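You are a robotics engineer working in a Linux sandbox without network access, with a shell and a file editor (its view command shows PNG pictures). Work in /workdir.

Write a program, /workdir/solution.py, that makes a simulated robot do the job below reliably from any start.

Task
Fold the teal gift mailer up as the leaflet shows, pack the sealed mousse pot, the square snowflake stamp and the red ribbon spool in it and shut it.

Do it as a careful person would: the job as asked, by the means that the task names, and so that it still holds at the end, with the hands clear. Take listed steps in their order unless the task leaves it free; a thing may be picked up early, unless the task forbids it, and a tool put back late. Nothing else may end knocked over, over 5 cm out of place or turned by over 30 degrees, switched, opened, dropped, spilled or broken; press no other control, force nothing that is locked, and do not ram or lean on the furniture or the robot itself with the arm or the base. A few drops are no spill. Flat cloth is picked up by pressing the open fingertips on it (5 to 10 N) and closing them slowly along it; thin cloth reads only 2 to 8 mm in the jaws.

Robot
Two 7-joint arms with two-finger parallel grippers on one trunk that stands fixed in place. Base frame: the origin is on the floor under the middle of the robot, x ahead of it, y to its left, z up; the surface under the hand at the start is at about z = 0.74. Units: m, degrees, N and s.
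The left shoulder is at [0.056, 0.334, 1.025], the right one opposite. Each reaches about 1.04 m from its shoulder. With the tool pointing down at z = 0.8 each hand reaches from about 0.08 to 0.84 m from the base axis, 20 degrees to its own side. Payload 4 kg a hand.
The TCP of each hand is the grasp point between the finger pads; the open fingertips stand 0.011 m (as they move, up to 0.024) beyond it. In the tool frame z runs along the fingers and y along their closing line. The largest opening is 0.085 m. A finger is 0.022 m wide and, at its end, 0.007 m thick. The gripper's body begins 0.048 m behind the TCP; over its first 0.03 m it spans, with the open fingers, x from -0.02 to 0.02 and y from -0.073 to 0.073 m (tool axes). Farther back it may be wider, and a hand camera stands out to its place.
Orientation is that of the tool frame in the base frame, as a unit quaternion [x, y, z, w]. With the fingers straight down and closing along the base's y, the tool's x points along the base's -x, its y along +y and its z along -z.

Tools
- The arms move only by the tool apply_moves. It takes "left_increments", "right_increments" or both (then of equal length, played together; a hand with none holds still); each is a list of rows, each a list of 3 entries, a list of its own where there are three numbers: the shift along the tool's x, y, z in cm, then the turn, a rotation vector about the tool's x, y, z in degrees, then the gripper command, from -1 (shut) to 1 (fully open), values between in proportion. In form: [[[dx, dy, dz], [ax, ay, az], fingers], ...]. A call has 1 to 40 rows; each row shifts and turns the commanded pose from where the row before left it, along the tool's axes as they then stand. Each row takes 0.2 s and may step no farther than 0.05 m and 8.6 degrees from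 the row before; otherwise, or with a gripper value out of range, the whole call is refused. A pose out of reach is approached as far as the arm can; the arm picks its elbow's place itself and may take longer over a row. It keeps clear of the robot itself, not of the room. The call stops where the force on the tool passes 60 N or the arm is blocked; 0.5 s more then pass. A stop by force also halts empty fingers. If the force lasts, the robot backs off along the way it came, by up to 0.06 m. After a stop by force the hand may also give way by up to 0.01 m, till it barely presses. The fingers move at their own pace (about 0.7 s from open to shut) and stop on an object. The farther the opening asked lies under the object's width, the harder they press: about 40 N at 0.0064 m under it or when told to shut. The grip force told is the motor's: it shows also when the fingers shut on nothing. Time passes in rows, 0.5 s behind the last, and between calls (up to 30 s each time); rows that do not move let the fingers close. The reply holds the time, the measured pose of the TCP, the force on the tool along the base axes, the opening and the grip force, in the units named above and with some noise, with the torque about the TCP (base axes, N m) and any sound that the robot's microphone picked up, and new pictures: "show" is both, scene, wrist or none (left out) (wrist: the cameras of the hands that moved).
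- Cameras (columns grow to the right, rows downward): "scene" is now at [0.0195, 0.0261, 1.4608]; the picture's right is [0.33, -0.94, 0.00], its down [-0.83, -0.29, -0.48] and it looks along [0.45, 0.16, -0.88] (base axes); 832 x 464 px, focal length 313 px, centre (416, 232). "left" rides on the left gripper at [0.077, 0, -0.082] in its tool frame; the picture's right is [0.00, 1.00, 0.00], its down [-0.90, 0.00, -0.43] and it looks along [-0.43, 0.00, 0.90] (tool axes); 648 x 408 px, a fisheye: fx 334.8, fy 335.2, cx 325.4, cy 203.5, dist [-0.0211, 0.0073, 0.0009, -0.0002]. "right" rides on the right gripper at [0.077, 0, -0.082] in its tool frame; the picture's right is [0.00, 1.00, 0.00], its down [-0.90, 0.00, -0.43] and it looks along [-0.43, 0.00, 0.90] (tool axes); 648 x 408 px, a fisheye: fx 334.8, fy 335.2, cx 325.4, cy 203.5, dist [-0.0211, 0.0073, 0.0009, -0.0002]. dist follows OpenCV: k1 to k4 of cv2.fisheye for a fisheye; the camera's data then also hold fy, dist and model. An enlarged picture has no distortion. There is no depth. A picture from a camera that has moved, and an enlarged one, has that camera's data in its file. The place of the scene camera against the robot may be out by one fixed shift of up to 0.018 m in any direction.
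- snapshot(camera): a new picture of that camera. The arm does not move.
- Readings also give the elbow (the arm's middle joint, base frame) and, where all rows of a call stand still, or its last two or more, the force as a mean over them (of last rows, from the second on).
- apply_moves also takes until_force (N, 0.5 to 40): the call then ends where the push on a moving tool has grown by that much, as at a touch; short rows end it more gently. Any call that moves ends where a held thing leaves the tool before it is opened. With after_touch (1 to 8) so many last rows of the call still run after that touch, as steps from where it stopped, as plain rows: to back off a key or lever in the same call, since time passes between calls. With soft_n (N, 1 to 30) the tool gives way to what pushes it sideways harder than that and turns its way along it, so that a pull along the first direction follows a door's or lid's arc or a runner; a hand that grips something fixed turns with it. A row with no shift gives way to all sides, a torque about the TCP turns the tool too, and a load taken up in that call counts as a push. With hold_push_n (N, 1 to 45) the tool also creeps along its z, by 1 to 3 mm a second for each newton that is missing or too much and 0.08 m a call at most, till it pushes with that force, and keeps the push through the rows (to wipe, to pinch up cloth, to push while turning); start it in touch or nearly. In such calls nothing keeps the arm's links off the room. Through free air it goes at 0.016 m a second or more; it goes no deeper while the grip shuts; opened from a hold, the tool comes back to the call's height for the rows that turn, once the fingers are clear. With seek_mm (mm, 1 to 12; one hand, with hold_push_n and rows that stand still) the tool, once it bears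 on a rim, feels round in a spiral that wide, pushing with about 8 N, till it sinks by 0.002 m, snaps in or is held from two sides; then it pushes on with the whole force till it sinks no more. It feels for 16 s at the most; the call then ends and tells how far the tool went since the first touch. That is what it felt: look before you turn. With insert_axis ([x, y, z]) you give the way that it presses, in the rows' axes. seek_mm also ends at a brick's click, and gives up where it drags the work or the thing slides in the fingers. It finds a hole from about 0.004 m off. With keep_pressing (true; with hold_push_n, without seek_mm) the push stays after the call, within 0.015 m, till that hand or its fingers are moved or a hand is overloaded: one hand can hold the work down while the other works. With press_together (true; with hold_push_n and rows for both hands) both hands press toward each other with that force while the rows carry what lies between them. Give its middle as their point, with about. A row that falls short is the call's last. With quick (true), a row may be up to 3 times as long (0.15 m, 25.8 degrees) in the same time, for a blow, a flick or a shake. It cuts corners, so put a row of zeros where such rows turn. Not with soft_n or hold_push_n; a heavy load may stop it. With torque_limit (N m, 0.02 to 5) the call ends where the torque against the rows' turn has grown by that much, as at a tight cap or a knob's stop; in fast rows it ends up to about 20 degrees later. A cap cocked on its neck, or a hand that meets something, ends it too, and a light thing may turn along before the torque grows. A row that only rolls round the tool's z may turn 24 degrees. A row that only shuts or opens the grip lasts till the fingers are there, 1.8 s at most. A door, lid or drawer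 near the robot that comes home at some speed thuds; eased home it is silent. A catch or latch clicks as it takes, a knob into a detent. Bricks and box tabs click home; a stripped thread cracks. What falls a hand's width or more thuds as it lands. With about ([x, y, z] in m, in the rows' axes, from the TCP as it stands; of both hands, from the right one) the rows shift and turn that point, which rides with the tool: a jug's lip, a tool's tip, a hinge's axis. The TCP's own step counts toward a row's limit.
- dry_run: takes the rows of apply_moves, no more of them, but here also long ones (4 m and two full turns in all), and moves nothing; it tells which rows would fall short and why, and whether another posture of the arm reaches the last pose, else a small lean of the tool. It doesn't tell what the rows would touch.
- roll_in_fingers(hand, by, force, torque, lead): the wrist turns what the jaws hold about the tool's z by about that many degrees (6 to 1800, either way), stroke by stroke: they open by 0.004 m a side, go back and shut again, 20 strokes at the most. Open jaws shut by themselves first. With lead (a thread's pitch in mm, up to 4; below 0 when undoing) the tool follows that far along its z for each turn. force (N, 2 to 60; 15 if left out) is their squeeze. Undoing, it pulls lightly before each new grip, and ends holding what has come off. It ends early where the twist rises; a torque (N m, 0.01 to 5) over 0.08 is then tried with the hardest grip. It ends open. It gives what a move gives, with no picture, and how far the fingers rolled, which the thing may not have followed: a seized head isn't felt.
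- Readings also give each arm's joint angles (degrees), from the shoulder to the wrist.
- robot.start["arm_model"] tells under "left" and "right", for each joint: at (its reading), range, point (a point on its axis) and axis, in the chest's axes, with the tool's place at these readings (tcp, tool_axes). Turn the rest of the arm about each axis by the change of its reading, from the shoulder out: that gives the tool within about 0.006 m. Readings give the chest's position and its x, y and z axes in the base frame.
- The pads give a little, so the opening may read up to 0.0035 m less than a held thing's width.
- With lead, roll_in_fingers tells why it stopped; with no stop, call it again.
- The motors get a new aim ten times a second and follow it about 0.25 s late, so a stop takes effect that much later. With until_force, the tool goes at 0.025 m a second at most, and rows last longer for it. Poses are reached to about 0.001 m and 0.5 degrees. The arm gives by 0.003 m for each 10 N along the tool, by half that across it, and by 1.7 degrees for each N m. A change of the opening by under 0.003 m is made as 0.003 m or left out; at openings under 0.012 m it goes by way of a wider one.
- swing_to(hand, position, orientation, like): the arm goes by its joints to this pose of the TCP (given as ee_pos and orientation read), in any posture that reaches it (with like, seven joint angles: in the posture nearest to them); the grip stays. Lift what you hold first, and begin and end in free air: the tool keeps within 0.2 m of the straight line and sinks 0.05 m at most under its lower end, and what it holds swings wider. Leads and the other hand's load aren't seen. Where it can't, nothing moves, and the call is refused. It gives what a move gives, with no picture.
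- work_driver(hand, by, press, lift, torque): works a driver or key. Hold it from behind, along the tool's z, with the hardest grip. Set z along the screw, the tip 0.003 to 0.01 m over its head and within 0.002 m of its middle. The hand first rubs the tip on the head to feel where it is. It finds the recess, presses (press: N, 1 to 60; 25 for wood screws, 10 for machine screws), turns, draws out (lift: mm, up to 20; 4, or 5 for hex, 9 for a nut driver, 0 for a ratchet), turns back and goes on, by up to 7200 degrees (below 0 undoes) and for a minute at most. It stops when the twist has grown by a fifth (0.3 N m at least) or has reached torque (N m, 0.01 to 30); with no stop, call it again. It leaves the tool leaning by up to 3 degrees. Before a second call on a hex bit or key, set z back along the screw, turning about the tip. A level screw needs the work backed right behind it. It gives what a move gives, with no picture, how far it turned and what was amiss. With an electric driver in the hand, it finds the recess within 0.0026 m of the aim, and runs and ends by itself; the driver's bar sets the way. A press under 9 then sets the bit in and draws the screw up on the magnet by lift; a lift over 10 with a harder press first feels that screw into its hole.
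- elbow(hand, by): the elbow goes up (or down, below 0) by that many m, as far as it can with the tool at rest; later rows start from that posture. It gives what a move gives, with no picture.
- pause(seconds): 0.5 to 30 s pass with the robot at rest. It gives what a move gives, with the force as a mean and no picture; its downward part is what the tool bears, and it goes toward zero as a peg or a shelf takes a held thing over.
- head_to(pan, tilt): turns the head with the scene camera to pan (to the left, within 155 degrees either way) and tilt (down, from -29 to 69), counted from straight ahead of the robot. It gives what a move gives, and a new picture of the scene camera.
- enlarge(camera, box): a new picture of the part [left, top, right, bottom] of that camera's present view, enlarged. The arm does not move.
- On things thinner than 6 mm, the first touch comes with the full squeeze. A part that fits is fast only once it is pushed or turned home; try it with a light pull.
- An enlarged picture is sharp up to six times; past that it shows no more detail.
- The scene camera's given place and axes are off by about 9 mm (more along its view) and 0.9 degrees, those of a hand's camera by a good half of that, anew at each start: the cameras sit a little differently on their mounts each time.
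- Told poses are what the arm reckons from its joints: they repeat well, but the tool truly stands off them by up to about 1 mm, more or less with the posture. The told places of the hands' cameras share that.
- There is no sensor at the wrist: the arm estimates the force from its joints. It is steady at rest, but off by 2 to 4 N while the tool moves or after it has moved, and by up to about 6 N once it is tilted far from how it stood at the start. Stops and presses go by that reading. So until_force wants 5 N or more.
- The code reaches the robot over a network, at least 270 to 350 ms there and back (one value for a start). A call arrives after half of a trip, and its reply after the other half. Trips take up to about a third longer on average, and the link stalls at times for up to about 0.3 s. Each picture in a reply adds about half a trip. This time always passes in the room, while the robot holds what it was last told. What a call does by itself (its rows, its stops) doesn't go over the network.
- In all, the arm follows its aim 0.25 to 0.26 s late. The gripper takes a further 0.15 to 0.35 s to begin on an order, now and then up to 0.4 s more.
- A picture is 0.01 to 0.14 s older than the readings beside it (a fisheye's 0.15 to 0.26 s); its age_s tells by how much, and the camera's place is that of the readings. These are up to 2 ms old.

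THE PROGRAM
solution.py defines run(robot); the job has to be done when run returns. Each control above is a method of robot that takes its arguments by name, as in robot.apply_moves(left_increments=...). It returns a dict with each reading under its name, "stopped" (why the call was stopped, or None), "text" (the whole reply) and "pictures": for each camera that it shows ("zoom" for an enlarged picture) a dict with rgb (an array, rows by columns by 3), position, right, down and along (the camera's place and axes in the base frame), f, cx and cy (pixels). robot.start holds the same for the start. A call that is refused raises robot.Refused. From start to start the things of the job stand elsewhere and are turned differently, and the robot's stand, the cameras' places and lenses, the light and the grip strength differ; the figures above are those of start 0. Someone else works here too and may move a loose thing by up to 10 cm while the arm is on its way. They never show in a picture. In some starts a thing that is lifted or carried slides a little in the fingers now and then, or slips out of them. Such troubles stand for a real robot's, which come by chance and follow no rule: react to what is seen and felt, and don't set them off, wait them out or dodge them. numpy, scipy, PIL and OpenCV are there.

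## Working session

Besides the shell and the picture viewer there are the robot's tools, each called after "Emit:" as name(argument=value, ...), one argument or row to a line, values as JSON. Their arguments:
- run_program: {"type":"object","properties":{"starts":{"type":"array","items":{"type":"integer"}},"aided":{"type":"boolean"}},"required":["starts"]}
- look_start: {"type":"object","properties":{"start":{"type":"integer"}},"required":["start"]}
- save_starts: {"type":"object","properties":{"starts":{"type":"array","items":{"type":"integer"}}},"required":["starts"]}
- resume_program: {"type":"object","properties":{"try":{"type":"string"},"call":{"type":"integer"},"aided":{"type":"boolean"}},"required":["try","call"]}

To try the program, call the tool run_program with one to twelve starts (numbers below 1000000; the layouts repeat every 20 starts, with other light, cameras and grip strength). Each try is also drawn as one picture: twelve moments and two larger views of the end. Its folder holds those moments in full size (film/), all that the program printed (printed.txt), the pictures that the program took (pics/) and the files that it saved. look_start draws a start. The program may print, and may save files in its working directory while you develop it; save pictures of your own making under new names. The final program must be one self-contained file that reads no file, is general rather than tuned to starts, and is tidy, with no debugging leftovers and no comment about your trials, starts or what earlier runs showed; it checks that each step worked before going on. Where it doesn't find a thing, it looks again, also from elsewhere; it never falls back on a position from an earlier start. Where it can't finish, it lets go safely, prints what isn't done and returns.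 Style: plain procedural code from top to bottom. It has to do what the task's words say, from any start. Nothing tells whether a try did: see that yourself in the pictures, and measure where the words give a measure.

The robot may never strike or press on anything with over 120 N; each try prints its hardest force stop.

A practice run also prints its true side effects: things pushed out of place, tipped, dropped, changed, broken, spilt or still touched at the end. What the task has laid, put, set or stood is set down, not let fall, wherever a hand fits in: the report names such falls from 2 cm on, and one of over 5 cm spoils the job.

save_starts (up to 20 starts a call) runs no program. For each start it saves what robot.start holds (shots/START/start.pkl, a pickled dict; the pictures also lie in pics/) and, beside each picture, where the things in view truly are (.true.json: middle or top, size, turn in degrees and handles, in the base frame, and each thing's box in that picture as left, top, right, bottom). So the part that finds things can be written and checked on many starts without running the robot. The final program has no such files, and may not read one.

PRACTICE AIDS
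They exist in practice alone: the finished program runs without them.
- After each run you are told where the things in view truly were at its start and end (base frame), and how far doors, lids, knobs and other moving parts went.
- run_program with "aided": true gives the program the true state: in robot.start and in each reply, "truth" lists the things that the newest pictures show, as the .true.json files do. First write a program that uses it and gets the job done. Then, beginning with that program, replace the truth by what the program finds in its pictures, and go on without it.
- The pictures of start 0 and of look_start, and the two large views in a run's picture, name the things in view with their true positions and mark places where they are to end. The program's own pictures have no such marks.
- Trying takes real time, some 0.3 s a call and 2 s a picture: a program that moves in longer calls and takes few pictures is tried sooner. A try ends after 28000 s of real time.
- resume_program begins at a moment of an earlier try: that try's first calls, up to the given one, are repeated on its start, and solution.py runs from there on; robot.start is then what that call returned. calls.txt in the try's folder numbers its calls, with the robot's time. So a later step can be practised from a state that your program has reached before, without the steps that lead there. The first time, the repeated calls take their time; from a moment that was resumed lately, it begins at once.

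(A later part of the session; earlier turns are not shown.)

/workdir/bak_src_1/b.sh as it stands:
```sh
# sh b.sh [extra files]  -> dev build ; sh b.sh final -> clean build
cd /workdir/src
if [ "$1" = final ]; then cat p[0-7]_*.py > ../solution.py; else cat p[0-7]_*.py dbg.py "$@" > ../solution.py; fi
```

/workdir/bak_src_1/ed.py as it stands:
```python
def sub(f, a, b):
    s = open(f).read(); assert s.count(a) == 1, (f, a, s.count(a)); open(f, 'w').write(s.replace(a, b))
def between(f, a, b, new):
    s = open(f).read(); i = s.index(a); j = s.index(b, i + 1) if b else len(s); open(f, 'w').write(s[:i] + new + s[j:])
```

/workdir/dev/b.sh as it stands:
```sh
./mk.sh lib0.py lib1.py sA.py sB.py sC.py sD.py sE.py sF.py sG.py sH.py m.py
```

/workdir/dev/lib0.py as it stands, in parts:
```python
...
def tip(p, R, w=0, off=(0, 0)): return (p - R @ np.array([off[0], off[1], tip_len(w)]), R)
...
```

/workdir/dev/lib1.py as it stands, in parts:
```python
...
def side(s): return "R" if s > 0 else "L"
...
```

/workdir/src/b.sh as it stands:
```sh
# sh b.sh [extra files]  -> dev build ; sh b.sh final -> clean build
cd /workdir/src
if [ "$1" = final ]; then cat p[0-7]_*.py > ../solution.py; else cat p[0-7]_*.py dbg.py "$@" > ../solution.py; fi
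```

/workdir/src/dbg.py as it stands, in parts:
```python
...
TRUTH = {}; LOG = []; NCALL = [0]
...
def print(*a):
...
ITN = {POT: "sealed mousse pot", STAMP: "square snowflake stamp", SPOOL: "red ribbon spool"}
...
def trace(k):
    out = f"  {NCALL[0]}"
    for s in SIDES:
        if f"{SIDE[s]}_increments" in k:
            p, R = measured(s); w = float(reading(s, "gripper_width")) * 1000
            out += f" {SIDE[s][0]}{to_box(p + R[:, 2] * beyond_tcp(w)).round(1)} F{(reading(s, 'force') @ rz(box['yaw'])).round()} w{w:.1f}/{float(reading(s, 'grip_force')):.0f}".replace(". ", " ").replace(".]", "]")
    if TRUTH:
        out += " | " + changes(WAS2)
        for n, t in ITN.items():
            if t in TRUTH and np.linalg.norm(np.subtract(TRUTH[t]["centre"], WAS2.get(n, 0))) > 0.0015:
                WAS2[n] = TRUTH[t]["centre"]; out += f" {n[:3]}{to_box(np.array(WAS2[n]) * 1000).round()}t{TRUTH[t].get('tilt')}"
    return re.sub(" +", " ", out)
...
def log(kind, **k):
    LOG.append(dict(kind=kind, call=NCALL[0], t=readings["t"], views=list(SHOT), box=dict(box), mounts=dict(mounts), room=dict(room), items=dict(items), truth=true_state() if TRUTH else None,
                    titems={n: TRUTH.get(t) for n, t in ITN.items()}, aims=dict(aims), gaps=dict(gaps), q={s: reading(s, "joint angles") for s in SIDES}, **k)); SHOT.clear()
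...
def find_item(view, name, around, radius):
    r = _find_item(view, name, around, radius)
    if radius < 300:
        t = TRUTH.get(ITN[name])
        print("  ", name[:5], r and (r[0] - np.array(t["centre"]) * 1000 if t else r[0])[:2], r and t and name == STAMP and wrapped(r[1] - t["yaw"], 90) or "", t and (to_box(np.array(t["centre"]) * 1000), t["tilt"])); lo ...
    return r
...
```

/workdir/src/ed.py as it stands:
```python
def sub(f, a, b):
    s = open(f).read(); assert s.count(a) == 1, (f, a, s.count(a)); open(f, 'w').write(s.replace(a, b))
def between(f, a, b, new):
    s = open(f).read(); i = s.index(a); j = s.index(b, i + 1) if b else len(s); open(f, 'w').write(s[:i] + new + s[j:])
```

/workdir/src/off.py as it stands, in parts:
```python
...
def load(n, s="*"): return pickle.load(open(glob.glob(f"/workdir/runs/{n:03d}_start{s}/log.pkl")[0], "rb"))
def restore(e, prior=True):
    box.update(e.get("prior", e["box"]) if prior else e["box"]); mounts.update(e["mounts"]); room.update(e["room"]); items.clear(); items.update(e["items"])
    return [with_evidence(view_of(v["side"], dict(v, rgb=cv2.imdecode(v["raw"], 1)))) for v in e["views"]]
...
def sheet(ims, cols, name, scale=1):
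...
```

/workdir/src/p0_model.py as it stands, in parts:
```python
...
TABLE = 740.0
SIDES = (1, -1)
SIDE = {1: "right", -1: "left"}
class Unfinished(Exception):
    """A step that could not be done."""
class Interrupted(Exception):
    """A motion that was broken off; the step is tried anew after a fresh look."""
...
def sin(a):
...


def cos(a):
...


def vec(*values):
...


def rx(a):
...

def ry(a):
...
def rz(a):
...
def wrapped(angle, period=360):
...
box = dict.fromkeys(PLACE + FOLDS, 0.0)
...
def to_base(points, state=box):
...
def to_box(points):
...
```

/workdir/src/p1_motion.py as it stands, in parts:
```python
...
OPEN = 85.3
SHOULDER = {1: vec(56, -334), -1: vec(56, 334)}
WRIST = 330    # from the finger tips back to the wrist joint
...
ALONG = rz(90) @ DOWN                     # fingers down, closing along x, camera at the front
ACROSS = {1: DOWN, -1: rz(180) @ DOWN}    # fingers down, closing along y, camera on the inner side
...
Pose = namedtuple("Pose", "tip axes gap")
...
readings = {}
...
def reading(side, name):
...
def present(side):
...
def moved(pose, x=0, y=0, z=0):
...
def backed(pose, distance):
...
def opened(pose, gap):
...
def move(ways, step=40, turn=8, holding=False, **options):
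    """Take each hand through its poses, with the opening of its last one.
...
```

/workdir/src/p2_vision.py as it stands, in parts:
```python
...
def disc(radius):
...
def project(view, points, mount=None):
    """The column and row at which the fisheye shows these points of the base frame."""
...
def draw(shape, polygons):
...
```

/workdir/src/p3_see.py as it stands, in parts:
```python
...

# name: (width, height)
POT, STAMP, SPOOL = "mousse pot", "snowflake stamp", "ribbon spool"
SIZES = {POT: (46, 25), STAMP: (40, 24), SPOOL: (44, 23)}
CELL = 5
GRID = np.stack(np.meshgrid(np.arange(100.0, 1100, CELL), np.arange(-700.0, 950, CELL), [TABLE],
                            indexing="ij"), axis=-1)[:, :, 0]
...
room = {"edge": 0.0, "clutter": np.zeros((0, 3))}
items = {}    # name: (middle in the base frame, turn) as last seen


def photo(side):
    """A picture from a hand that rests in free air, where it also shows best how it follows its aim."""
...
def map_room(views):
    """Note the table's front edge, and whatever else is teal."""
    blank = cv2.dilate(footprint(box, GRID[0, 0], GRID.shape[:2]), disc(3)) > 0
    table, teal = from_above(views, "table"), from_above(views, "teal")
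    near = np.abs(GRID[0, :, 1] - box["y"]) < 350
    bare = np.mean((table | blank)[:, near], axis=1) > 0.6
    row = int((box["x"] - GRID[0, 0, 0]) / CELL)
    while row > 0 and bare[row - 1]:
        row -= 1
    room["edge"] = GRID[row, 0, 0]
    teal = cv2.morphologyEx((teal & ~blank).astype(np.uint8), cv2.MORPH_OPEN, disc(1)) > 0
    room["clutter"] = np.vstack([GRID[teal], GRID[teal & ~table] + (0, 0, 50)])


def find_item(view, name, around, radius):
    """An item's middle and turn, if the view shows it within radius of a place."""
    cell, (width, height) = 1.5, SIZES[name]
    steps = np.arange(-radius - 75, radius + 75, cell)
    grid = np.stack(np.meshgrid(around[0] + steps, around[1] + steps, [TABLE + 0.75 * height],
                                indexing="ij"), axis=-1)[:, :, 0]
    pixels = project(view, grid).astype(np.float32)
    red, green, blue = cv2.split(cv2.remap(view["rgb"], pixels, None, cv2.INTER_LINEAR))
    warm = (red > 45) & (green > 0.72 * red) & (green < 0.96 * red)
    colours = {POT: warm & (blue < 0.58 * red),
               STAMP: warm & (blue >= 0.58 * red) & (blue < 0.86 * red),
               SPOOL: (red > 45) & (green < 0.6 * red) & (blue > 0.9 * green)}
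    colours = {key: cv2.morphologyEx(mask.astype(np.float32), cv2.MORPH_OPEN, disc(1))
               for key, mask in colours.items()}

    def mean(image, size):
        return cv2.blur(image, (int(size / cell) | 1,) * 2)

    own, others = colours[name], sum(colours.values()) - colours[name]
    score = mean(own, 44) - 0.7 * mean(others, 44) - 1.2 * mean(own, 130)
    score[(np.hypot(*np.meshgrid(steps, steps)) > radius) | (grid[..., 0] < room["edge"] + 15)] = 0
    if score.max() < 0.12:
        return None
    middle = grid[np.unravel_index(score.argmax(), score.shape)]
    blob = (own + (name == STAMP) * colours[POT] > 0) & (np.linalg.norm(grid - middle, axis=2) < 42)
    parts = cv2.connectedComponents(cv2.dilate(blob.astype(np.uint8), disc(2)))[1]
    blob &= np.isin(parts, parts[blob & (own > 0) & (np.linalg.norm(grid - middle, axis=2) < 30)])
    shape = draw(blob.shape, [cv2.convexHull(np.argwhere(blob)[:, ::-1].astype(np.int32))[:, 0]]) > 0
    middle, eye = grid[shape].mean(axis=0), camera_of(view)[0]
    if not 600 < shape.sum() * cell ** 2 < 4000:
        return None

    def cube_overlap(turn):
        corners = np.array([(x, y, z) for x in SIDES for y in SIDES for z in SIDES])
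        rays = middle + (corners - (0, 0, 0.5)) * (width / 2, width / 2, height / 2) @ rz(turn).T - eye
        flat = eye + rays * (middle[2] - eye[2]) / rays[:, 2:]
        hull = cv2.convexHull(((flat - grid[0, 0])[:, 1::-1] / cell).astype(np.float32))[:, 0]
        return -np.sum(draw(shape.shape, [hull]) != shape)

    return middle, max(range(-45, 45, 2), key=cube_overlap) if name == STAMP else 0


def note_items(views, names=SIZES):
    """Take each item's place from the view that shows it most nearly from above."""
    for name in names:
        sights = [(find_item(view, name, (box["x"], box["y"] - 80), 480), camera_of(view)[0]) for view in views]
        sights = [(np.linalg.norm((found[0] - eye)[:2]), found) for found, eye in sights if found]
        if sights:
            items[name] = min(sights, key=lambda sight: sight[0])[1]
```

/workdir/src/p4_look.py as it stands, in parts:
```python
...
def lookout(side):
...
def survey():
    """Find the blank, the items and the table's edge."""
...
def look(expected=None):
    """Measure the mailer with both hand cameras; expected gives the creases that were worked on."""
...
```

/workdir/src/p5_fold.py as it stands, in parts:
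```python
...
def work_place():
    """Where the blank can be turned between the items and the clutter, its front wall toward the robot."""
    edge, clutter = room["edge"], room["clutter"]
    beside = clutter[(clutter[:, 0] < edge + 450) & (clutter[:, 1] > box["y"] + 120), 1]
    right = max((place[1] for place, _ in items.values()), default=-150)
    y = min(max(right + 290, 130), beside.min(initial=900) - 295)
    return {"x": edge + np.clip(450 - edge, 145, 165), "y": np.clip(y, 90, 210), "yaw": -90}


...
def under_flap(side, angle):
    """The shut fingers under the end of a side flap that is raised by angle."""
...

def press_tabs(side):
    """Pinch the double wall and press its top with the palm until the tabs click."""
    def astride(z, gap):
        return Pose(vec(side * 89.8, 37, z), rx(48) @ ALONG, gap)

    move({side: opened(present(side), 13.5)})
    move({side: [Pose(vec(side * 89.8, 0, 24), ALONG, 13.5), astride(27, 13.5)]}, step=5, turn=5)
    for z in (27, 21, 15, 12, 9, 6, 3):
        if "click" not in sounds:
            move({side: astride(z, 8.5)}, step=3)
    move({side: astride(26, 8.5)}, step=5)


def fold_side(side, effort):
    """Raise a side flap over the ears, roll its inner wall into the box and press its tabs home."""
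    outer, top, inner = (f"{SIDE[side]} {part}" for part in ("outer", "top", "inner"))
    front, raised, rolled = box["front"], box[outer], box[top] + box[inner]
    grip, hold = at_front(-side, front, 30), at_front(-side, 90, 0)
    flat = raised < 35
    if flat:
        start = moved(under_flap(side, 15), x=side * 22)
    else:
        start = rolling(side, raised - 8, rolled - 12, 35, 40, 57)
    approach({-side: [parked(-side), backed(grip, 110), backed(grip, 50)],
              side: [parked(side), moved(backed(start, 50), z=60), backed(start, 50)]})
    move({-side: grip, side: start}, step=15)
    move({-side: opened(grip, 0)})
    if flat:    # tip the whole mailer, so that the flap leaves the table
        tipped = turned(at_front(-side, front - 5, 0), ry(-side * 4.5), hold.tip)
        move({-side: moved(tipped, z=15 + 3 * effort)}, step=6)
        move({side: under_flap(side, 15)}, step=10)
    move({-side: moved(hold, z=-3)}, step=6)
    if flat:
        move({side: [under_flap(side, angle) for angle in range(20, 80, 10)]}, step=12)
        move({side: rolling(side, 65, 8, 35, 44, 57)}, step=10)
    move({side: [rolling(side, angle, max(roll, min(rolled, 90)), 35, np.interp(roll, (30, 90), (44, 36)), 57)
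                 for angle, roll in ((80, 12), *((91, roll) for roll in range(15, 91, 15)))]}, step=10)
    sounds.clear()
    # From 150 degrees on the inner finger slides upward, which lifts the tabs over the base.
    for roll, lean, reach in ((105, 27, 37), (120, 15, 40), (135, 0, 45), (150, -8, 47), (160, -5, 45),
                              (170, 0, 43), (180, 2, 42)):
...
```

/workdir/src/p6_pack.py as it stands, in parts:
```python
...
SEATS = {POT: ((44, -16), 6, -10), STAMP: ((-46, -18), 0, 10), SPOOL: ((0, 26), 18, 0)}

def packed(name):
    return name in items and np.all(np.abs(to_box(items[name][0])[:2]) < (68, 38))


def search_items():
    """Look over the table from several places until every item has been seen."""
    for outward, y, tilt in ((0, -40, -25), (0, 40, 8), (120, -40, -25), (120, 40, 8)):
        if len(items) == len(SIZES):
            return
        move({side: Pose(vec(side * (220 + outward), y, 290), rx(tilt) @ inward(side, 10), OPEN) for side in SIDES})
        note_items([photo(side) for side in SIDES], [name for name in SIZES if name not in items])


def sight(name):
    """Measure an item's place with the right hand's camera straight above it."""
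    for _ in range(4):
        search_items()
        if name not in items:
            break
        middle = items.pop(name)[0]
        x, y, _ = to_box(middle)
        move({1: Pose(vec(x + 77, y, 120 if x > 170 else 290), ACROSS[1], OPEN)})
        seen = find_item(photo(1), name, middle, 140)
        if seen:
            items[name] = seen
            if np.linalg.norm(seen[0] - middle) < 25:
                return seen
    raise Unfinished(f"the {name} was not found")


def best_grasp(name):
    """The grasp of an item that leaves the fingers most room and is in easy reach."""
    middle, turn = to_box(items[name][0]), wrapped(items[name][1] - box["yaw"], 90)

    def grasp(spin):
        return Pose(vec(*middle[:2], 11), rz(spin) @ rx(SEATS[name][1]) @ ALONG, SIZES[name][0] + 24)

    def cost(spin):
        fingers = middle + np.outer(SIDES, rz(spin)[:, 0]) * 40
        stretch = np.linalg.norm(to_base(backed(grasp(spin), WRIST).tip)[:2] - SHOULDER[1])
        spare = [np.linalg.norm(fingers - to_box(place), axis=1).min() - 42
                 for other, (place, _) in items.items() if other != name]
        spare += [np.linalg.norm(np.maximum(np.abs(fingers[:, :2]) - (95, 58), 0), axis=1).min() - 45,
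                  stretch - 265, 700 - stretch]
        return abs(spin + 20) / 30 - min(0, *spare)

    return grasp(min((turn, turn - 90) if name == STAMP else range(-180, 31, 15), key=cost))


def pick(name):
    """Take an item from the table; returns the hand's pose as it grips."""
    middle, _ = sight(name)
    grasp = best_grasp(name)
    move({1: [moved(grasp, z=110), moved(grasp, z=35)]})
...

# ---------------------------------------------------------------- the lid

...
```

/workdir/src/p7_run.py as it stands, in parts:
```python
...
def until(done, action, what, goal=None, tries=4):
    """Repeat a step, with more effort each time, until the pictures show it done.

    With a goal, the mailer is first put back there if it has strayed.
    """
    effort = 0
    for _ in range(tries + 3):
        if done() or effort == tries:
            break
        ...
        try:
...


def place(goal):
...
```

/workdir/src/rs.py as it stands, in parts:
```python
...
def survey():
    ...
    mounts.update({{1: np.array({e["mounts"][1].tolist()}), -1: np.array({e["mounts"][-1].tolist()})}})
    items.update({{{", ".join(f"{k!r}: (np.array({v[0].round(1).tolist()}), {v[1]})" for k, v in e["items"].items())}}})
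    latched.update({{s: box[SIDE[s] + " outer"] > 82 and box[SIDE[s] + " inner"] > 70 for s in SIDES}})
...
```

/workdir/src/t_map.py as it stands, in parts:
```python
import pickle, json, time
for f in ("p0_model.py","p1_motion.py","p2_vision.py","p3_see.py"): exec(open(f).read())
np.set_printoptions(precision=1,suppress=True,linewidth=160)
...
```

```bash
cd /workdir/src; cp -r ../src ../bak_src_2; python3 - <<'EOF'
from ed import *
between("p3_see.py", '''    near = np.abs(GRID[0, :, 1] - box["y"]) < 350''', '''    row = int(''', '''    free = ~blank & ~teal & (np.abs(GRID[..., 1] - 120) < 500)
    bare = np.sum(table & free, axis=1) > 0.7 * np.sum(free, axis=1)
''')
between("p5_fold.py", "def press_tabs(side):", "def fold_side(", '''def press_tabs(side):
    """Pinch the double wall lightly and press its top with the palm until the tabs click."""
    def astride(z, gap):
        return Pose(vec(side * 89.8, 37, z), rx(48) @ ALONG, gap)

    move({side: opened(present(side), 13.5)})
    move({side: [Pose(vec(side * 89.8, 0, 24), ALONG, 13.5), astride(27, 13.5)]}, step=5, turn=5)
    gap = 8.8
    for _ in range(10):
        move({side: astride(27, gap)})
        squeeze = reading(side, "grip_force")
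        if 2 < squeeze < 10:    # a harder pinch keeps the inner wall from sliding down
            for z in range(18, -13, -3):
                if "click" not in sounds and reading(side, "force")[2] < 42:
                    move({side: astride(z, gap)}, step=3)
            move({side: astride(27, gap)}, step=5)
        if "click" in sounds:
            return
        gap += 0.25 if squeeze > 10 else -0.2
        move({side: astride(27, 13.5)})


''')
sub("p5_fold.py", '''        move({-side: moved(tipped, z=15 + 3 * effort)}, step=6)
        move({side: under_flap(side, 15)}, step=10)
    move({-side: moved(hold, z=-3)}, step=6)
''', '''        move({-side: moved(tipped, z=15 + 3 * effort)}, step=6, holding=True)
        move({side: under_flap(side, 15)}, step=10)
    move({-side: moved(hold, z=-3)}, step=6)
    if present(-side).tip[2] > hold.tip[2] + 6 or reading(-side, "force")[2] > 18:
        raise Interrupted("the mailer has slid in the fingers")
''')
sub("p7_run.py", "range(tries + 3)", "range(tries + 5)")
sub("dbg.py", '''    out = f"  {NCALL[0]}"
    for s in SIDES:
        if f"{SIDE[s]}_increments" in k:''', '''    out = f"  {NCALL[0]}" + (" STOP " + readings["stopped"][:70] if readings.get("stopped") else "")
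    for s in SIDES:
        if f"{SIDE[s]}_increments" in k or "seconds" in k:''')
EOF
cat > /tmp/t.py <<'EOF'
import sys; sys.path.insert(0, "/workdir/src")
from off import *
for n, s in [(51, s) for s in (0, 2, 4, 8, 10, 11, 15, 18)] + [(43, 7)]:
    e = load(n, s)[0]; views = restore(e); box.update(e["box"]); map_room(views); print(s, room["edge"], end="; ")
EOF
python3 /tmp/t.py
cat > /tmp/ex.py <<'EOF'
QUIET = False
def do_job():
    survey()
    move({-1: lookout(-1)})
    def true(name): return to_box(np.array(TRUTH[ITN[name]]["centre"]) * 1000)
    def shots(name):
        x, y, _ = true(name)
        for z in (120, 290):
            move({1: Pose(vec(x + 77, y, z), ACROSS[1], OPEN)}); photo(1); log("item", name=name, around=to_base((x, y, 18)))
        print(name, true(name), TRUTH[ITN[name]])
    for name in (POT, SPOOL):
        shots(name)
        for k in range(2):
            c = true(name); w = SIZES[name][0]
            def at(lean, z): 
                R = rz(-90) @ rx(lean) @ ALONG
                return Pose(vec(c[0], c[1], z) + R[:, 2] * 6, R, w + 24)
            g = at(-52, max(c[2], 14))
            move({1: [moved(g, z=100), moved(g, z=40)]}); move({1: g}, step=10); move({1: opened(g, w - 4)})
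            z = 24 if k == 0 else 15
            move({1: [opened(p, w - 4) for p in (moved(g, z=25), at(38, 45), at(38, z + 8))]}, step=20)
            move({1: opened(at(38, z), w - 4)}, step=4)
            move({1: at(38, z)}); move({1: moved(at(38, z), z=90)})
            shots(name)
EOF
sh b.sh /tmp/ex.py
```

```text
0 260.0; 2 210.0; 4 365.0; 8 260.0; 10 260.0; 11 360.0; 15 210.0; 18 360.0; 7 260.0; 
```

Emit:
run_program(
  starts=[11],
  aided=true,
)

```text
start 11: the program ran to its end; ended at 20 s after 12 calls; force stops 0; side effects: none; picture: runs/052_start11/film.png
truly, at the start (base frame, m): teal gift mailer middle [0.501, 0.08, 0.741], turned -137.0 degrees; sealed mousse pot middle [0.426, -0.239, 0.752], turned -80.0 degrees; teal gift mailer inside top [0.504, 0.077, 0.743], turned -137.0 degrees; square snowflake stamp middle [0.538, -0.203, 0.752], turned -69.0 degrees; red ribbon spool middle [0.67, -0.24, 0.751], turned -97.0 degrees; teal gift mailer back wall middle [0.56, 0.017, 0.741], turned to -0.0 degrees (shut 90.0, open 0.0); teal gift mailer left outer wall middle [0.591, 0.164, 0.741], turned to -0.0 degrees (shut 90.0, open 0.0); teal gift mailer front wall middle [0.443, 0.142, 0.741], turned to 0.0 degrees (shut 90.0, open 0.0); teal gift mailer left back ear middle [0.642, 0.097, 0.741], turned to 0.0 degrees (shut 90.0, open 0.0); teal gift mailer left wall top middle [0.614, 0.186, 0.741], turned to 0.0 degrees (shut 90.0, open 0.0); teal gift mailer left front ear middle [0.527, 0.22, 0.741], turned to -0.0 degrees (shut 90.0, open 0.0); teal gift mailer left inner wall middle [0.637, 0.207, 0.741], turned to 0.0 degrees (shut 90.0, open 0.0); teal gift mailer right outer wall middle [0.412, -0.004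, 0.741], turned to -0.0 degrees (shut 90.0, open 0.0); teal gift mailer lid middle [0.617, -0.044, 0.741], turned to -0.0 degrees (shut 90.0, open 0.0); teal gift mailer right back ear middle [0.475, -0.06, 0.741], turned to 0.0 degrees (shut 90.0, open 0.0); teal gift mailer left lid wing middle [0.693, 0.026, 0.741], turned to 0.0 degrees (shut 90.0, open 0.0)
truly, at the end (base frame, m): teal gift mailer middle [0.501, 0.08, 0.741], turned -137.0 degrees; sealed mousse pot middle [0.426, -0.239, 0.752], turned -80.0 degrees; teal gift mailer inside top [0.504, 0.077, 0.743], turned -137.0 degrees; square snowflake stamp middle [0.538, -0.203, 0.752], turned -69.0 degrees; red ribbon spool middle [0.67, -0.24, 0.751], turned -97.0 degrees; teal gift mailer left inner wall middle [0.637, 0.207, 0.741], turned to 0.0 degrees (shut 90.0, open 0.0); teal gift mailer left wall top middle [0.614, 0.186, 0.741], turned to 0.0 degrees (shut 90.0, open 0.0); teal gift mailer left outer wall middle [0.591, 0.164, 0.741], turned to -0.0 degrees (shut 90.0, open 0.0); teal gift mailer left front ear middle [0.527, 0.22, 0.741], turned to -0.0 degrees (shut 90.0, open 0.0); teal gift mailer right lid wing middle [0.542, -0.115, 0.741], turned to 0.0 degrees (shut 90.0, open 0.0); teal gift mailer left back ear middle [0.642, 0.097, 0.741], turned to 0.0 degrees (shut 90.0, open 0.0); teal gift mailer right back ear middle [0.475, -0.06, 0.741], turned to 0.0 degrees (shut 90.0, open 0.0); teal gift mailer lid middle [0.617, -0.044, 0.741], turned to -0.0 degrees (shut 90.0, open 0.0); teal gift mailer back wall middle [0.56, 0.017, 0.741], turned to -0.0 degrees (shut 90.0, open 0.0); teal gift mailer tuck flap middle [0.672, -0.102, 0.741], turned to -0.0 degrees (shut 90.0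, open 0.0); teal gift mailer right outer wall middle [0.412, -0.004, 0.741], turned to -0.0 degrees (shut 90.0, open 0.0)
truly, parts that move: teal gift mailer back wall turns from 90 (shut) to 0 (open) degrees: -0 at the start, -0 to -0 on the way, -0 at the end; teal gift mailer left outer wall turns from 90 (shut) to 0 (open) degrees: -0 at the start, -0 to -0 on the way, -0 at the end; teal gift mailer front wall turns from 90 (shut) to 0 (open) degrees: 0 at the start, 0 to 0 on the way, 0 at the end; teal gift mailer left back ear turns from 90 (shut) to 0 (open) degrees: 0 at the start, 0 to 0 on the way, 0 at the end; teal gift mailer left wall top turns from 90 (shut) to 0 (open) degrees: 0 at the start, 0 to 0 on the way, 0 at the end; teal gift mailer left front ear turns from 90 (shut) to 0 (open) degrees: -0 at the start, -0 to -0 on the way, -0 at the end; teal gift mailer left inner wall turns from 90 (shut) to 0 (open) degrees: 0 at the start, 0 to 0 on the way, 0 at the end; teal gift mailer right outer wall turns from 90 (shut) to 0 (open) degrees: -0 at the start, -0 to -0 on the way, -0 at the end
[8 t12] blank 0.99 x=501 y=80 yaw=-137 err[-0.9 0.6 -0.1] 
   9 left hand out of reach, approached as far as the arm can: row 5 (row 5: joint 6, 7 at its end (1 is at the shoulder); short by 0.017 m and 4.0 degrees
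   10 left hand out of reach, approached as far as the arm can: row 1 (row 1: joint 6, 7 at its end (1 is at the shoulder); short by 0.025 m and 6.0 degrees
   11 left hand out of reach, approached as far as the arm can: row 1 (row 1: joint 6, 7 at its end (1 is at the shoulder); short by 0.025 m and 6.0 degrees
   12 left hand out of reach, approached as far as the arm can: row 1 (row 1: joint 6, 7 at its end (1 is at the shoulder); short by 0.024 m and 5.0 degrees
Not done: a hand does not get to its place
```

```bash
cd /workdir/src; sed -i 's/    move({-1: lookout(-1)})/    box.update(x=500, y=130, yaw=-90)/' /tmp/ex.py; sh b.sh /tmp/ex.py
```

```text
(no output)
```

Emit:
run_program(
  starts=[11],
  aided=true,
)

```text
start 11: the program ran to its end; ended at 120 s after 71 calls; force stops 0; side effects: none; picture: runs/053_start11/film.png
truly, at the start (base frame, m): teal gift mailer middle [0.501, 0.08, 0.741], turned -137.0 degrees; sealed mousse pot middle [0.426, -0.239, 0.752], turned -80.0 degrees; teal gift mailer inside top [0.504, 0.077, 0.743], turned -137.0 degrees; square snowflake stamp middle [0.538, -0.203, 0.752], turned -69.0 degrees; red ribbon spool middle [0.67, -0.24, 0.751], turned -97.0 degrees; teal gift mailer back wall middle [0.56, 0.017, 0.741], turned to -0.0 degrees (shut 90.0, open 0.0); teal gift mailer left outer wall middle [0.591, 0.164, 0.741], turned to -0.0 degrees (shut 90.0, open 0.0); teal gift mailer front wall middle [0.443, 0.142, 0.741], turned to 0.0 degrees (shut 90.0, open 0.0); teal gift mailer left back ear middle [0.642, 0.097, 0.741], turned to 0.0 degrees (shut 90.0, open 0.0); teal gift mailer left wall top middle [0.614, 0.186, 0.741], turned to 0.0 degrees (shut 90.0, open 0.0);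 teal gift mailer left front ear middle [0.527, 0.22, 0.741], turned to -0.0 degrees (shut 90.0, open 0.0); teal gift mailer left inner wall middle [0.637, 0.207, 0.741], turned to 0.0 degrees (shut 90.0, open 0.0); teal gift mailer right outer wall middle [0.412, -0.004, 0.741], turned to -0.0 degrees (shut 90.0, open 0.0); teal gift mailer lid middle [0.617, -0.044, 0.741], turned to -0.0 degrees (shut 90.0, open 0.0); teal gift mailer right back ear middle [0.475, -0.06, 0.741], turned to 0.0 degrees (shut 90.0, open 0.0); teal gift mailer left lid wing middle [0.693, 0.026, 0.741], turned to 0.0 degrees (shut 90.0, open 0.0)
truly, at the end (base frame, m): 
truly, parts that move: teal gift mailer back wall turns from 90 (shut) to 0 (open) degrees: -0 at the start, -0 to -0 on the way, -0 at the end; teal gift mailer left outer wall turns from 90 (shut) to 0 (open) degrees: -0 at the start, -0 to -0 on the way, -0 at the end; teal gift mailer front wall turns from 90 (shut) to 0 (open) degrees: 0 at the start, 0 to 0 on the way, 0 at the end; teal gift mailer left back ear turns from 90 (shut) to 0 (open) degrees: 0 at the start, 0 to 0 on the way, 0 at the end; teal gift mailer left wall top turns from 90 (shut) to 0 (open) degrees: 0 at the start, 0 to 0 on the way, 0 at the end; teal gift mailer left front ear turns from 90 (shut) to 0 (open) degrees: -0 at the start, -0 to -0 on the way, -0 at the end; teal gift mailer left inner wall turns from 90 (shut) to 0 (open) degrees: 0 at the start, 0 to 0 on the way, 0 at the end; teal gift mailer right outer wall turns from 90 (shut) to 0 (open) degrees: -0 at the start, -0 to -0 on the way, -0 at the end
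[8 t11] blank 0.99 x=501 y=80 yaw=-137 err[-1.3 0.4 -0.0] 
mousse pot [369. -74.  12.] {'name': 'sealed mousse pot', 'centre': [0.426, -0.239, 0.752], 'size': [0.046, 0.046, 0.025], 'yaw': -80.0, 'tilt': 0, 'foot_top_z': [0.74, 0.765], 'at': 20.6}
mousse pot [370. -74.  23.] {'name': 'sealed mousse pot', 'centre': [0.426, -0.24, 0.763], 'size': [0.046, 0.046, 0.025], 'yaw': -23.0, 'tilt': 86, 'foot_top_z': [0.736, 0.79], 'at': 43.0}
mousse pot [370. -73.  13.] {'name': 'sealed mousse pot', 'centre': [0.427, -0.24, 0.753], 'size': [0.046, 0.046, 0.025], 'yaw': 80.0, 'tilt': 179, 'foot_top_z': [0.74, 0.766], 'at': 57.1}
ribbon spool [370. 170.  11.] {'name': 'red ribbon spool', 'centre': [0.67, -0.24, 0.751], 'size': [0.044, 0.044, 0.023], 'yaw': -97.0, 'tilt': 0, 'foot_top_z': [0.74, 0.763], 'at': 57.1}
ribbon spool [370. 170.  11.] {'name': 'red ribbon spool', 'centre': [0.67, -0.24, 0.751], 'size': [0.044, 0.044, 0.023], 'yaw': -97.0, 'tilt': 0, 'foot_top_z': [0.74, 0.763], 'at': 57.1}
ribbon spool [370. 170.  11.] {'name': 'red ribbon spool', 'centre': [0.67, -0.24, 0.751], 'size': [0.044, 0.044, 0.023], 'yaw': -97.0, 'tilt': 0, 'foot_top_z': [0.74, 0.763], 'at': 57.1}
```

```bash
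cd /workdir/src; cat > /tmp/t.py <<'EOF'
import sys; sys.path.insert(0, "/workdir/src")
from off import *
ims = []
for e in [e for e in load(53, 11) if e["kind"] == "item"][:4]:
    V = restore(e)
    for v in V[-1:]:
        pass
I = [e for e in load(53, 11) if e["kind"] == "item"]
for e in I:
    v = restore(e)[-1]; p = project(v, e["around"]).astype(int); im = np.clip(v["rgb"], 0, 255).astype(np.uint8)[:, :, ::-1]
    im = np.pad(im, ((70, 70), (70, 70), (0, 0)))[p[1]:p[1] + 140, p[0]:p[0] + 140]
    if im.shape[:2] == (140, 140): ims.append(im)
    print(e["name"], [n for n in SIZES if find_item(v, n, e["around"], 25)])
sheet(ims, 6, "/tmp/a.png", 1.8)
EOF
python3 /tmp/t.py; grep -c . ../runs/053_start11/trace.txt; tail -n 22 ../runs/053_start11/trace.txt | cut -c1-150 | head -12
```

```text
mousse pot ['mousse pot']
mousse pot ['mousse pot']
mousse pot ['mousse pot']
mousse pot ['mousse pot']
mousse pot ['mousse pot', 'snowflake stamp']
mousse pot ['mousse pot']
ribbon spool ['ribbon spool']
ribbon spool ['ribbon spool']
ribbon spool ['ribbon spool']
ribbon spool ['ribbon spool']
ribbon spool []
ribbon spool []
42
shots 36 r[447.4 -72.8 120 ] F[ 0 1 -1] w85.3/0 | 
shots 38 r[447.9 -72.5 289.3] F[-0 -1 -1] w85.3/0 | 
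shots 40 r[447 170.1 118.7] F[-2 0 -0] w85.3/0 | 
shots 42 r[446.3 169.1 290.2] F[ 2 1 -0] w85.3/0 | 
do_job 44 r[365.2 169.8 51.5] F[2 2 0] w68.5/0 | 
do_job 46 r[365.5 169.9 11.5] F[0 2 0] w68.5/0 | 
do_job 48 r[365.8 169.7 12.2] F[1 2 0] w43.5/20 | 
do_job 50 r[373.5 169.9 29.3] F[ 0 -1 -1] w43.5/21 | 
do_job 51 r[373.6 169.9 20.6] F[ 1 -2 -0] w43.5/20 | 
do_job 52 r[373.3 169.8 20.4] F[ 1 -2 0] w67.5/0 | 
do_job 53 r[373.7 169.8 109.4] F[ 1 -2 -0] w67.5/0 | 
shots 54 r[445.9 169.8 120.4] F[ 0 -0 -1] w85.3/0 | 
```

View /tmp/a.png

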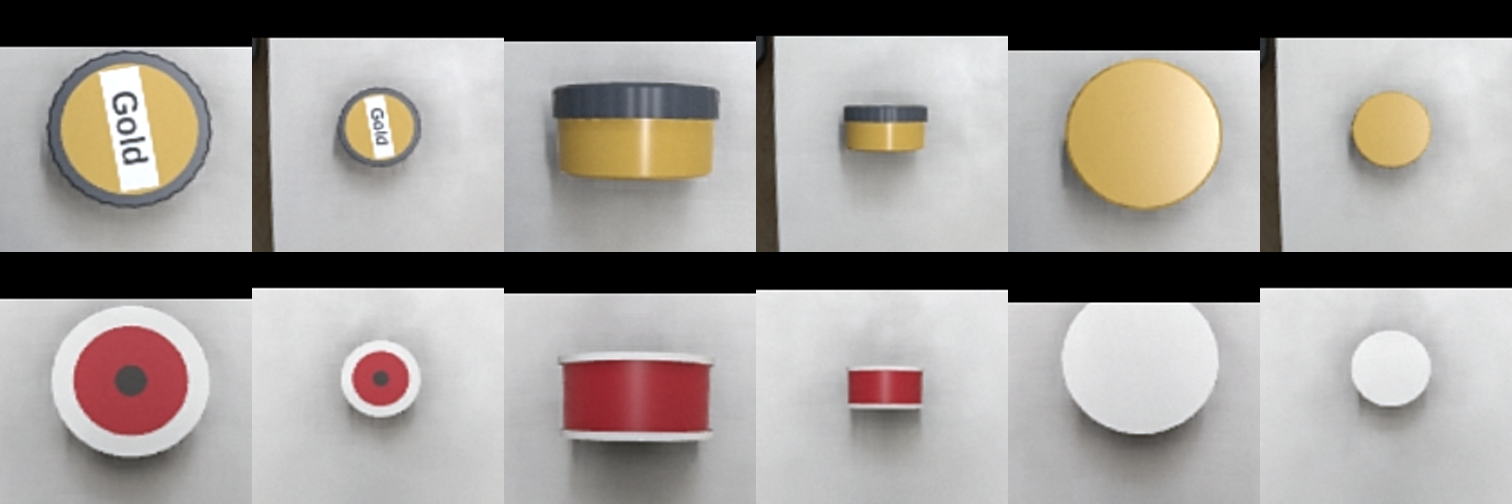

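```bash
cd /workdir/src
python3 - <<'EOF'
from ed import *
between("p3_see.py", "def find_item(", "def note_items(", '''def find_item(view, name, around, radius):
    """An item, if the view shows it within radius of a place; its turn holds only as seen from above."""
    cell = 1.5
    steps = np.arange(-radius - 75, radius + 75, cell)
    grid = np.stack(np.meshgrid(around[0] + steps, around[1] + steps, [TABLE + 18], indexing="ij"), axis=-1)[:, :, 0]
    pixels = project(view, grid).astype(np.float32)
    red, green, blue = cv2.split(cv2.remap(view["rgb"], pixels, None, cv2.INTER_LINEAR))

    def mean(image, size):
        return cv2.blur(image, (int(size / cell) | 1,) * 2)

    def patches(mask, size):
        return cv2.morphologyEx(np.float32(mask & (grid[..., 0] > room["edge"] + 15)), cv2.MORPH_OPEN, disc(size))

    warm = (red > 45) & (green > 0.72 * red) & (green < 0.96 * red)
    colours = {POT: patches(warm & (blue < 0.58 * red), 1),
               STAMP: patches(warm & (blue >= 0.58 * red) & (blue < 0.86 * red), 1),
               SPOOL: patches((red > 45) & (green < 0.6 * red) & (blue > 0.9 * green), 1)}
    own, others = colours[name], sum(colours.values()) - colours[name]
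    if name == SPOOL and radius < 200 and mean(own, 44).max() < 0.28:    # its underside is white
        raised = cv2.morphologyEx(blue, cv2.MORPH_TOPHAT, disc(20)) > 0.07 * blue
        own = np.maximum(own, patches(raised & (blue > 1.05 * np.median(blue[blue > 120])), 10))
    score = mean(own, 44) - 0.7 * mean(others, 44) - 1.2 * mean(own, 130)
    score[np.hypot(*np.meshgrid(steps, steps)) > radius] = 0
    if score.max() < 0.12:
        return None
    distance = np.linalg.norm(grid - grid[np.unravel_index(score.argmax(), score.shape)], axis=2)
    blob = (own + (name == STAMP) * colours[POT] > 0) & (distance < 42)
    parts = cv2.connectedComponents(cv2.dilate(blob.astype(np.uint8), disc(2)))[1]
    blob &= np.isin(parts, parts[blob & (own > 0) & (distance < 30)])
    hull = cv2.convexHull(np.argwhere(blob).astype(np.int32))[:, 0]
    shape = draw(blob.shape, [hull[:, ::-1]]) > 0
    if not 500 < shape.sum() * cell ** 2 < 4000:
        return None
    _, (length, width), turn = cv2.minAreaRect(hull)
    return Item(grid[shape].mean(axis=0), turn + 90 * (width > length), max(length, width) > 1.35 * min(length, width))


''')
sub("p3_see.py", '''# name: (width, height)
''', '')
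sub("p3_see.py", "SIZES = {POT: (46, 25), STAMP: (40, 24), SPOOL: (44, 23)}", "WIDTHS = {POT: 46, STAMP: 40, SPOOL: 44}")
sub("p3_see.py", '''items = {}    # name: (middle in the base frame, turn) as last seen
''', '''
# An item's middle and the direction of its longest side, in the base frame, and if it lies on its side.
Item = namedtuple("Item", "middle turn lying")
items = {}
''')
sub("p3_see.py", "(found[0] - eye)", "(found.middle - eye)")
sub("p5_fold.py", "max((place[1] for place, _ in items.values())", "max((item.middle[1] for item in items.values())")
between("p6_pack.py", "def packed(name):", "def search_items():", '''def seated(name, within=13):
    return name in items and np.linalg.norm(to_box(items[name].middle)[:2] - SEATS[name][0]) < within


''')
between("p6_pack.py", "def sight(name):", "# ---------------------------------------------------------------- the lid", '''def sight(name):
    """Measure an item with the right hand's camera straight above it."""
    for _ in range(5):
        search_items()
        if name not in items:
            break
        middle = items.pop(name).middle
        x, y, _ = to_box(middle)
        move({1: Pose(vec(x + 77, y, 120 if x > 170 else 290), ACROSS[1], OPEN)})
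        seen = find_item(photo(1), name, middle, 140)
        if seen:
            items[name] = seen
            if np.linalg.norm(seen.middle - middle) < 20:
                return
    raise Unfinished(f"the {name} was not found")


def best_grasp(name):
    """The grasp of an item that leaves the fingers most room and is in easy reach."""
    item = items[name]
    middle = to_box(item.middle)

    def grasp(spin):
        return Pose(vec(*middle[:2], 11), rz(spin) @ rx(SEATS[name][1]) @ ALONG, WIDTHS[name] + 24)

    def cost(spin):
        fingers = middle + np.outer(SIDES, rz(spin)[:, 0]) * 40
        stretch = np.linalg.norm(to_base(backed(grasp(spin), WRIST).tip)[:2] - SHOULDER[1])
        spare = [np.linalg.norm(fingers - to_box(items[other].middle), axis=1).min() - 42
                 for other in items if other != name]
        spare += [np.linalg.norm(np.maximum(np.abs(fingers[:, :2]) - (95, 58), 0), axis=1).min() - 45,
                  stretch - 265, 700 - stretch]
        return abs(spin + 20) / 30 - min(0, *spare)

    period = 180 if item.lying else 90 if name == STAMP else 15
    return grasp(min(np.arange((item.turn - box["yaw"]) % period - 180, 46, period), key=cost))


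def holds(grasp):
    return reading(1, "gripper_width") * 1000 > grasp.gap + 1 or reading(1, "grip_force") > 2.5


def pick(name):
    """Take an item that has just been sighted; returns the hand's pose as it grips."""
    middle, grasp = items[name].middle, best_grasp(name)
    move({1: [moved(grasp, z=110), moved(grasp, z=45)]})
    seen = find_item(photo(1), name, middle, 140)
    if not seen or np.linalg.norm(seen.middle - middle) > 14:
        raise Interrupted(f"the {name} has moved")
    move({1: grasp}, step=10, until_force=8)
    for gap in range(WIDTHS[name] - 3, 18, -3):
        grasp = opened(grasp, gap)
        move({1: grasp})
        if holds(grasp):
            return grasp
    raise Interrupted(f"the {name} is not between the fingers")


def set_down(pose):
    """Lower what the right hand holds until it stands, and let go."""
    try:
        move({1: pose}, step=10, holding=True, until_force=8)
    except Interrupted:
        if present(1).tip[2] > pose.tip[2] + 14:
            raise
    loose = opened(present(1), pose.gap + 11)
    move({1: loose})
    move({1: [moved(loose, z=40), moved(loose, y=-10, z=100)]}, step=20)


def carry(grasp, rest, height):
    """Take the gripped item to its rest; if it meets something on the way, put it back."""
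    try:
        move({1: [moved(grasp, z=height), moved(rest, y=-10, z=height), moved(rest, z=0.85 * height)]},
             step=30, holding=True)
        set_down(rest)
    except Interrupted:
        if holds(grasp):
            move({1: [moved(present(1), z=height + 15 - present(1).tip[2]), moved(grasp, z=height)]}, holding=True)
            set_down(grasp)
        raise
    look()


def in_the_way(name, goal):
    return name in items and items[name].middle[1] > goal["y"] - 268


def set_aside(name, goal):
    """Carry an item to the right of where the flaps and the hands need room."""
    sight(name)
    spot = vec(max(items[name].middle[0], room["edge"] + 70), goal["y"] - 325, TABLE)
    while any(np.linalg.norm(items[other].middle - spot) < 70 for other in items if other != name):
        spot[1] -= 20
    grasp = pick(name)
    carry(grasp, grasp._replace(tip=to_box(spot) + (0, 0, grasp.tip[2])), 32)


def slide_home(name):
    """Press lightly on an item that lies astray in the box, and slide it to its seat."""
    def above(x, y, z):
        return Pose(vec(x, y, z), ry(-x / 6) @ rx(6 + y / 4) @ ALONG, 0)

    x, y, _ = to_box(items[name].middle)
    move({1: [above(x, y - 20, 200), above(x, y, 65)]})
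    with suppress(Interrupted):
        move({1: above(x, y, 15)}, step=3, until_force=5)
    height = present(1).tip[2] - 1.5
    move({1: [above(x, y, height), above(*SEATS[name][0], height)]}, step=6)
    move({1: moved(present(1), y=-10, z=100)})
    look()


def pack(name):
    sight(name)
    if np.any(np.abs(to_box(items[name].middle)[:2]) > (90, 56)):
        grasp, (place, lean, tilt) = pick(name), SEATS[name]
        height = grasp.tip[2] + 1 + WIDTHS[name] / 2 * abs(sin(tilt))
        carry(grasp, Pose(vec(*place, height), ry(tilt) @ rx(lean) @ ALONG, grasp.gap), 78)
    elif not seated(name, 9):
        slide_home(name)


''')
import re
for f in ("p3_see.py", "p6_pack.py", "p7_run.py"):
    s = open(f).read().replace("SIZES", "WIDTHS"); open(f, "w").write(s)
sub("p7_run.py", '''    for name in WIDTHS:
        until(lambda: packed(name),''', '''    for name in 2 * list(WIDTHS):    # the second round checks that each item has stayed in its seat
        until(lambda: seated(name),''')
sub("dbg.py", 'r and t and name == STAMP and wrapped(r[1] - t["yaw"], 90) or "",', 'r and t and name == STAMP and round(wrapped(r[1] - t["yaw"], 90)) or "", "LYING" * bool(r and r[2]),')
sub("rs.py", '''f"{k!r}: (np.array({v[0].round(1).tolist()}), {v[1]})"''', '''f"{k!r}: Item(np.array({v[0].round(1).tolist()}), {v[1]}, False)"''')
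sub("dbg.py", "items=dict(items),", "items={k: tuple(v) for k, v in items.items()},")
sub("off.py", 'items.update(e["items"])', 'items.update({k: Item(v[0], v[1], False) for k, v in e["items"].items()})')
EOF
cat > /tmp/t.py <<'EOF'
import sys; sys.path.insert(0, "/workdir/src")
from off import *
for n, s in [(53, 11)] + [(51, s) for s in (15, 0, 2, 8, 18)]:
    out = []
    for e in [e for e in load(n, s) if e["kind"] == "item"][:14]:
        v = restore(e)[-1]; t = e["titems"][e["name"]]; r = find_item(v, e["name"], e["around"], 140)
        c = np.array(t["centre"]) * 1000
        out.append(f"{e['name'][:2]}" + (f"{(r.middle - c)[:2].round()}{'L%d' % r.turn if r.lying else ''}{'/%d' % wrapped(r.turn - t['yaw'], 90) if e['name'] == STAMP else ''}" if r else "None"))
        if e["name"] != SPOOL and np.linalg.norm(np.array(e["titems"][SPOOL]["centre"])[:2] * 1000 - e["around"][:2]) > 170 and find_item(v, SPOOL, e["around"], 140): out.append("FALSE-SPOOL")
    print(n, s, " ".join(out).replace(". ", " ").replace(".]", "]").replace("[ ", "["))
EOF
python3 /tmp/t.py; grep -n "SIZES\|items\[" fake.py | head
```

```text
53 11 mo[1 -0] mo[-0  0] FALSE-SPOOL mo[1 -6]L180 mo[0 -5]L180 FALSE-SPOOL mo[-6 -3]L94 mo[-3 -2] FALSE-SPOOL ri[1 0] ri[1 0] ri[1 -5]L180 ri[0 -4]L180 ri[-62   7] ri[1 7]
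51 15 mo[0 1] mo[5 -2] sn[1 1]/0 sn[1 -0]/0 sn[0 2]L30/1 sn[0 6]L42/3 sn[-1  1]L39/0 sn[5 -1]/0 ri[1 0] ri[-3  0]L161
51 0 mo[-1 -1] mo[5 -2] sn[-2 -1]/0 sn[-2 -1]/0 ri[-1 -1] ri[-5  0]L168
51 2 mo[-0  0] mo[5 -2] sn[-0 -0]/1 sn[0 -1]/0 ri[0 0] ri[-4 -0]L170
51 8 ri[1 -0] ri[-2  2]L150 mo[1 0] mo[7 -1] sn[1 -0]/0 sn[1 -0]/0 ri[1 -0] ri[-3  1]L165
51 18 mo[1 1] mo[0 1]L146 mo[1 1] mo[6 -1] mo[1 1] mo[5 0] mo[0 1] mo[5 -1] mo[1 0] mo[6 -1] mo[1 2] mo[1 2]L149 mo[1 1] mo[1 1]L149
```

```bash
cd /workdir/src; python3 - <<'EOF'
from ed import *
sub("p6_pack.py", "vec(x + 77, y, 120", "vec(x + 62, y, 120")
EOF
cat > /tmp/t.py <<'EOF'
import sys; sys.path.insert(0, "/workdir/src")
from off import *
I = [e for e in load(53, 11) if e["kind"] == "item"]; ims = []
for e in (I[1], I[10], I[11]):
    v = restore(e)[-1]; r = find_item(v, SPOOL, e["around"], 140); im = np.clip(v["rgb"], 0, 255).astype(np.uint8)[:, :, ::-1].copy()
    p = project(v, r.middle).astype(int); cv2.circle(im, tuple(map(int, p)), 8, (0, 0, 255), 2); ims.append(im); print(v["rgb"][p[1], p[0]], r)
sheet(ims, 3, "/tmp/a.png", 0.7)
EOF
python3 /tmp/t.py
```

```text
[234.3 235.1 238. ] Item(middle=array([ 472.2, -205.9,  758. ]), turn=3.1798300743103027, lying=False)
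[217.3 217.1 217.1] Item(middle=array([ 607.6, -232.8,  758. ]), turn=135.0, lying=False)
[232.6 233.3 233.3] Item(middle=array([ 671.3, -233.1,  758. ]), turn=45.0, lying=False)
```

View /tmp/a.png

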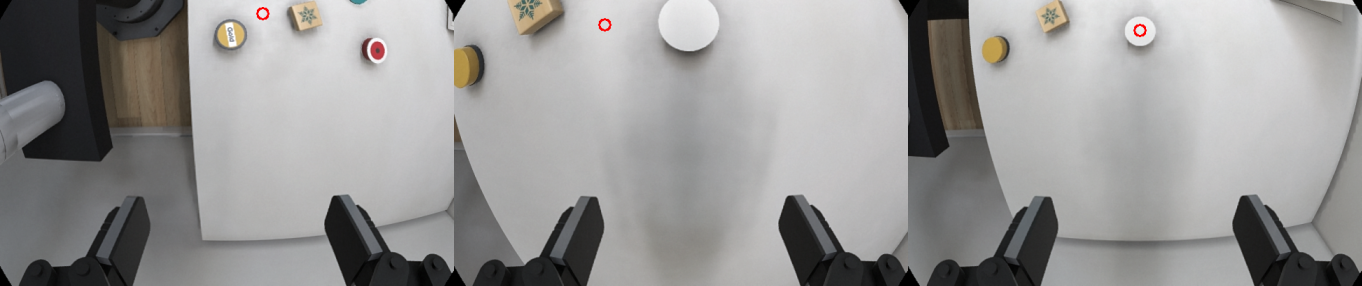

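```bash
cd /workdir/src; python3 - <<'EOF'
from ed import *
between("p3_see.py", "    if name == SPOOL and radius < 200", "    score = mean(own, 44)", '''    if name == SPOOL and radius < 200 and mean(own, 44).max() < 0.28:    # its underside is a white disc
        inside, outside = (np.array([np.roll(mean(blue, 3), np.rint(vec(cos(a), sin(a)) * reach / cell).astype(int), (0, 1))
                                     for a in range(0, 360, 30)]) for reach in (19, 26))
        white = ((inside - outside).min(axis=0) > 3) & (outside.max(axis=0) > 0) & (inside.min(axis=0) > 0.9 * blue)
        own = np.maximum(own, cv2.dilate(np.float32(white), disc(12)))
''')
EOF
cat > /tmp/t.py <<'EOF'
import sys; sys.path.insert(0, "/workdir/src")
from off import *
for n, s in [(53, 11)] + [(51, s) for s in (15, 0, 2, 8, 18, 4)]:
    out = []
    for e in [e for e in load(n, s) if e["kind"] == "item"][:14]:
        v = restore(e)[-1]; t = e["titems"][SPOOL]; r = find_item(v, SPOOL, e["around"], 140)
        c = np.array(t["centre"]) * 1000
        out.append(f"{e['name'][:2]}" + (f"{(r.middle - c)[:2].round()}" if r else "-"))
    print(n, s, " ".join(out).replace(". ", " ").replace(".]", "]").replace("[ ", "["))
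EOF
python3 /tmp/t.py
```

```text
53 11 mo- mo- mo- mo- mo- mo- ri[1 0] ri[1 0] ri[1 -5] ri[0 -4] ri- ri[2 7]
51 15 mo- mo[-23   1] sn[0 -0] sn[-4  0] sn[3 -1] sn[-3  1] sn[-2  2] sn[-4  2] ri[1 0] ri[-3  0]
51 0 mo- mo- sn[-6  1] sn[-10   2] ri[-1 -1] ri[-5  0]
51 2 mo[-5  0] mo[-9  1] sn[3 -0] sn- ri[0 0] ri[-4 -0]
51 8 ri[1 -0] ri[-2  2] mo- mo- sn[-4  1] sn[-4  5] ri[1 -0] ri[-3  1]
51 18 mo- mo- mo- mo- mo- mo- mo- mo- mo- mo- mo- mo- mo- mo-
51 4 sn- sn- sn- sn-
```

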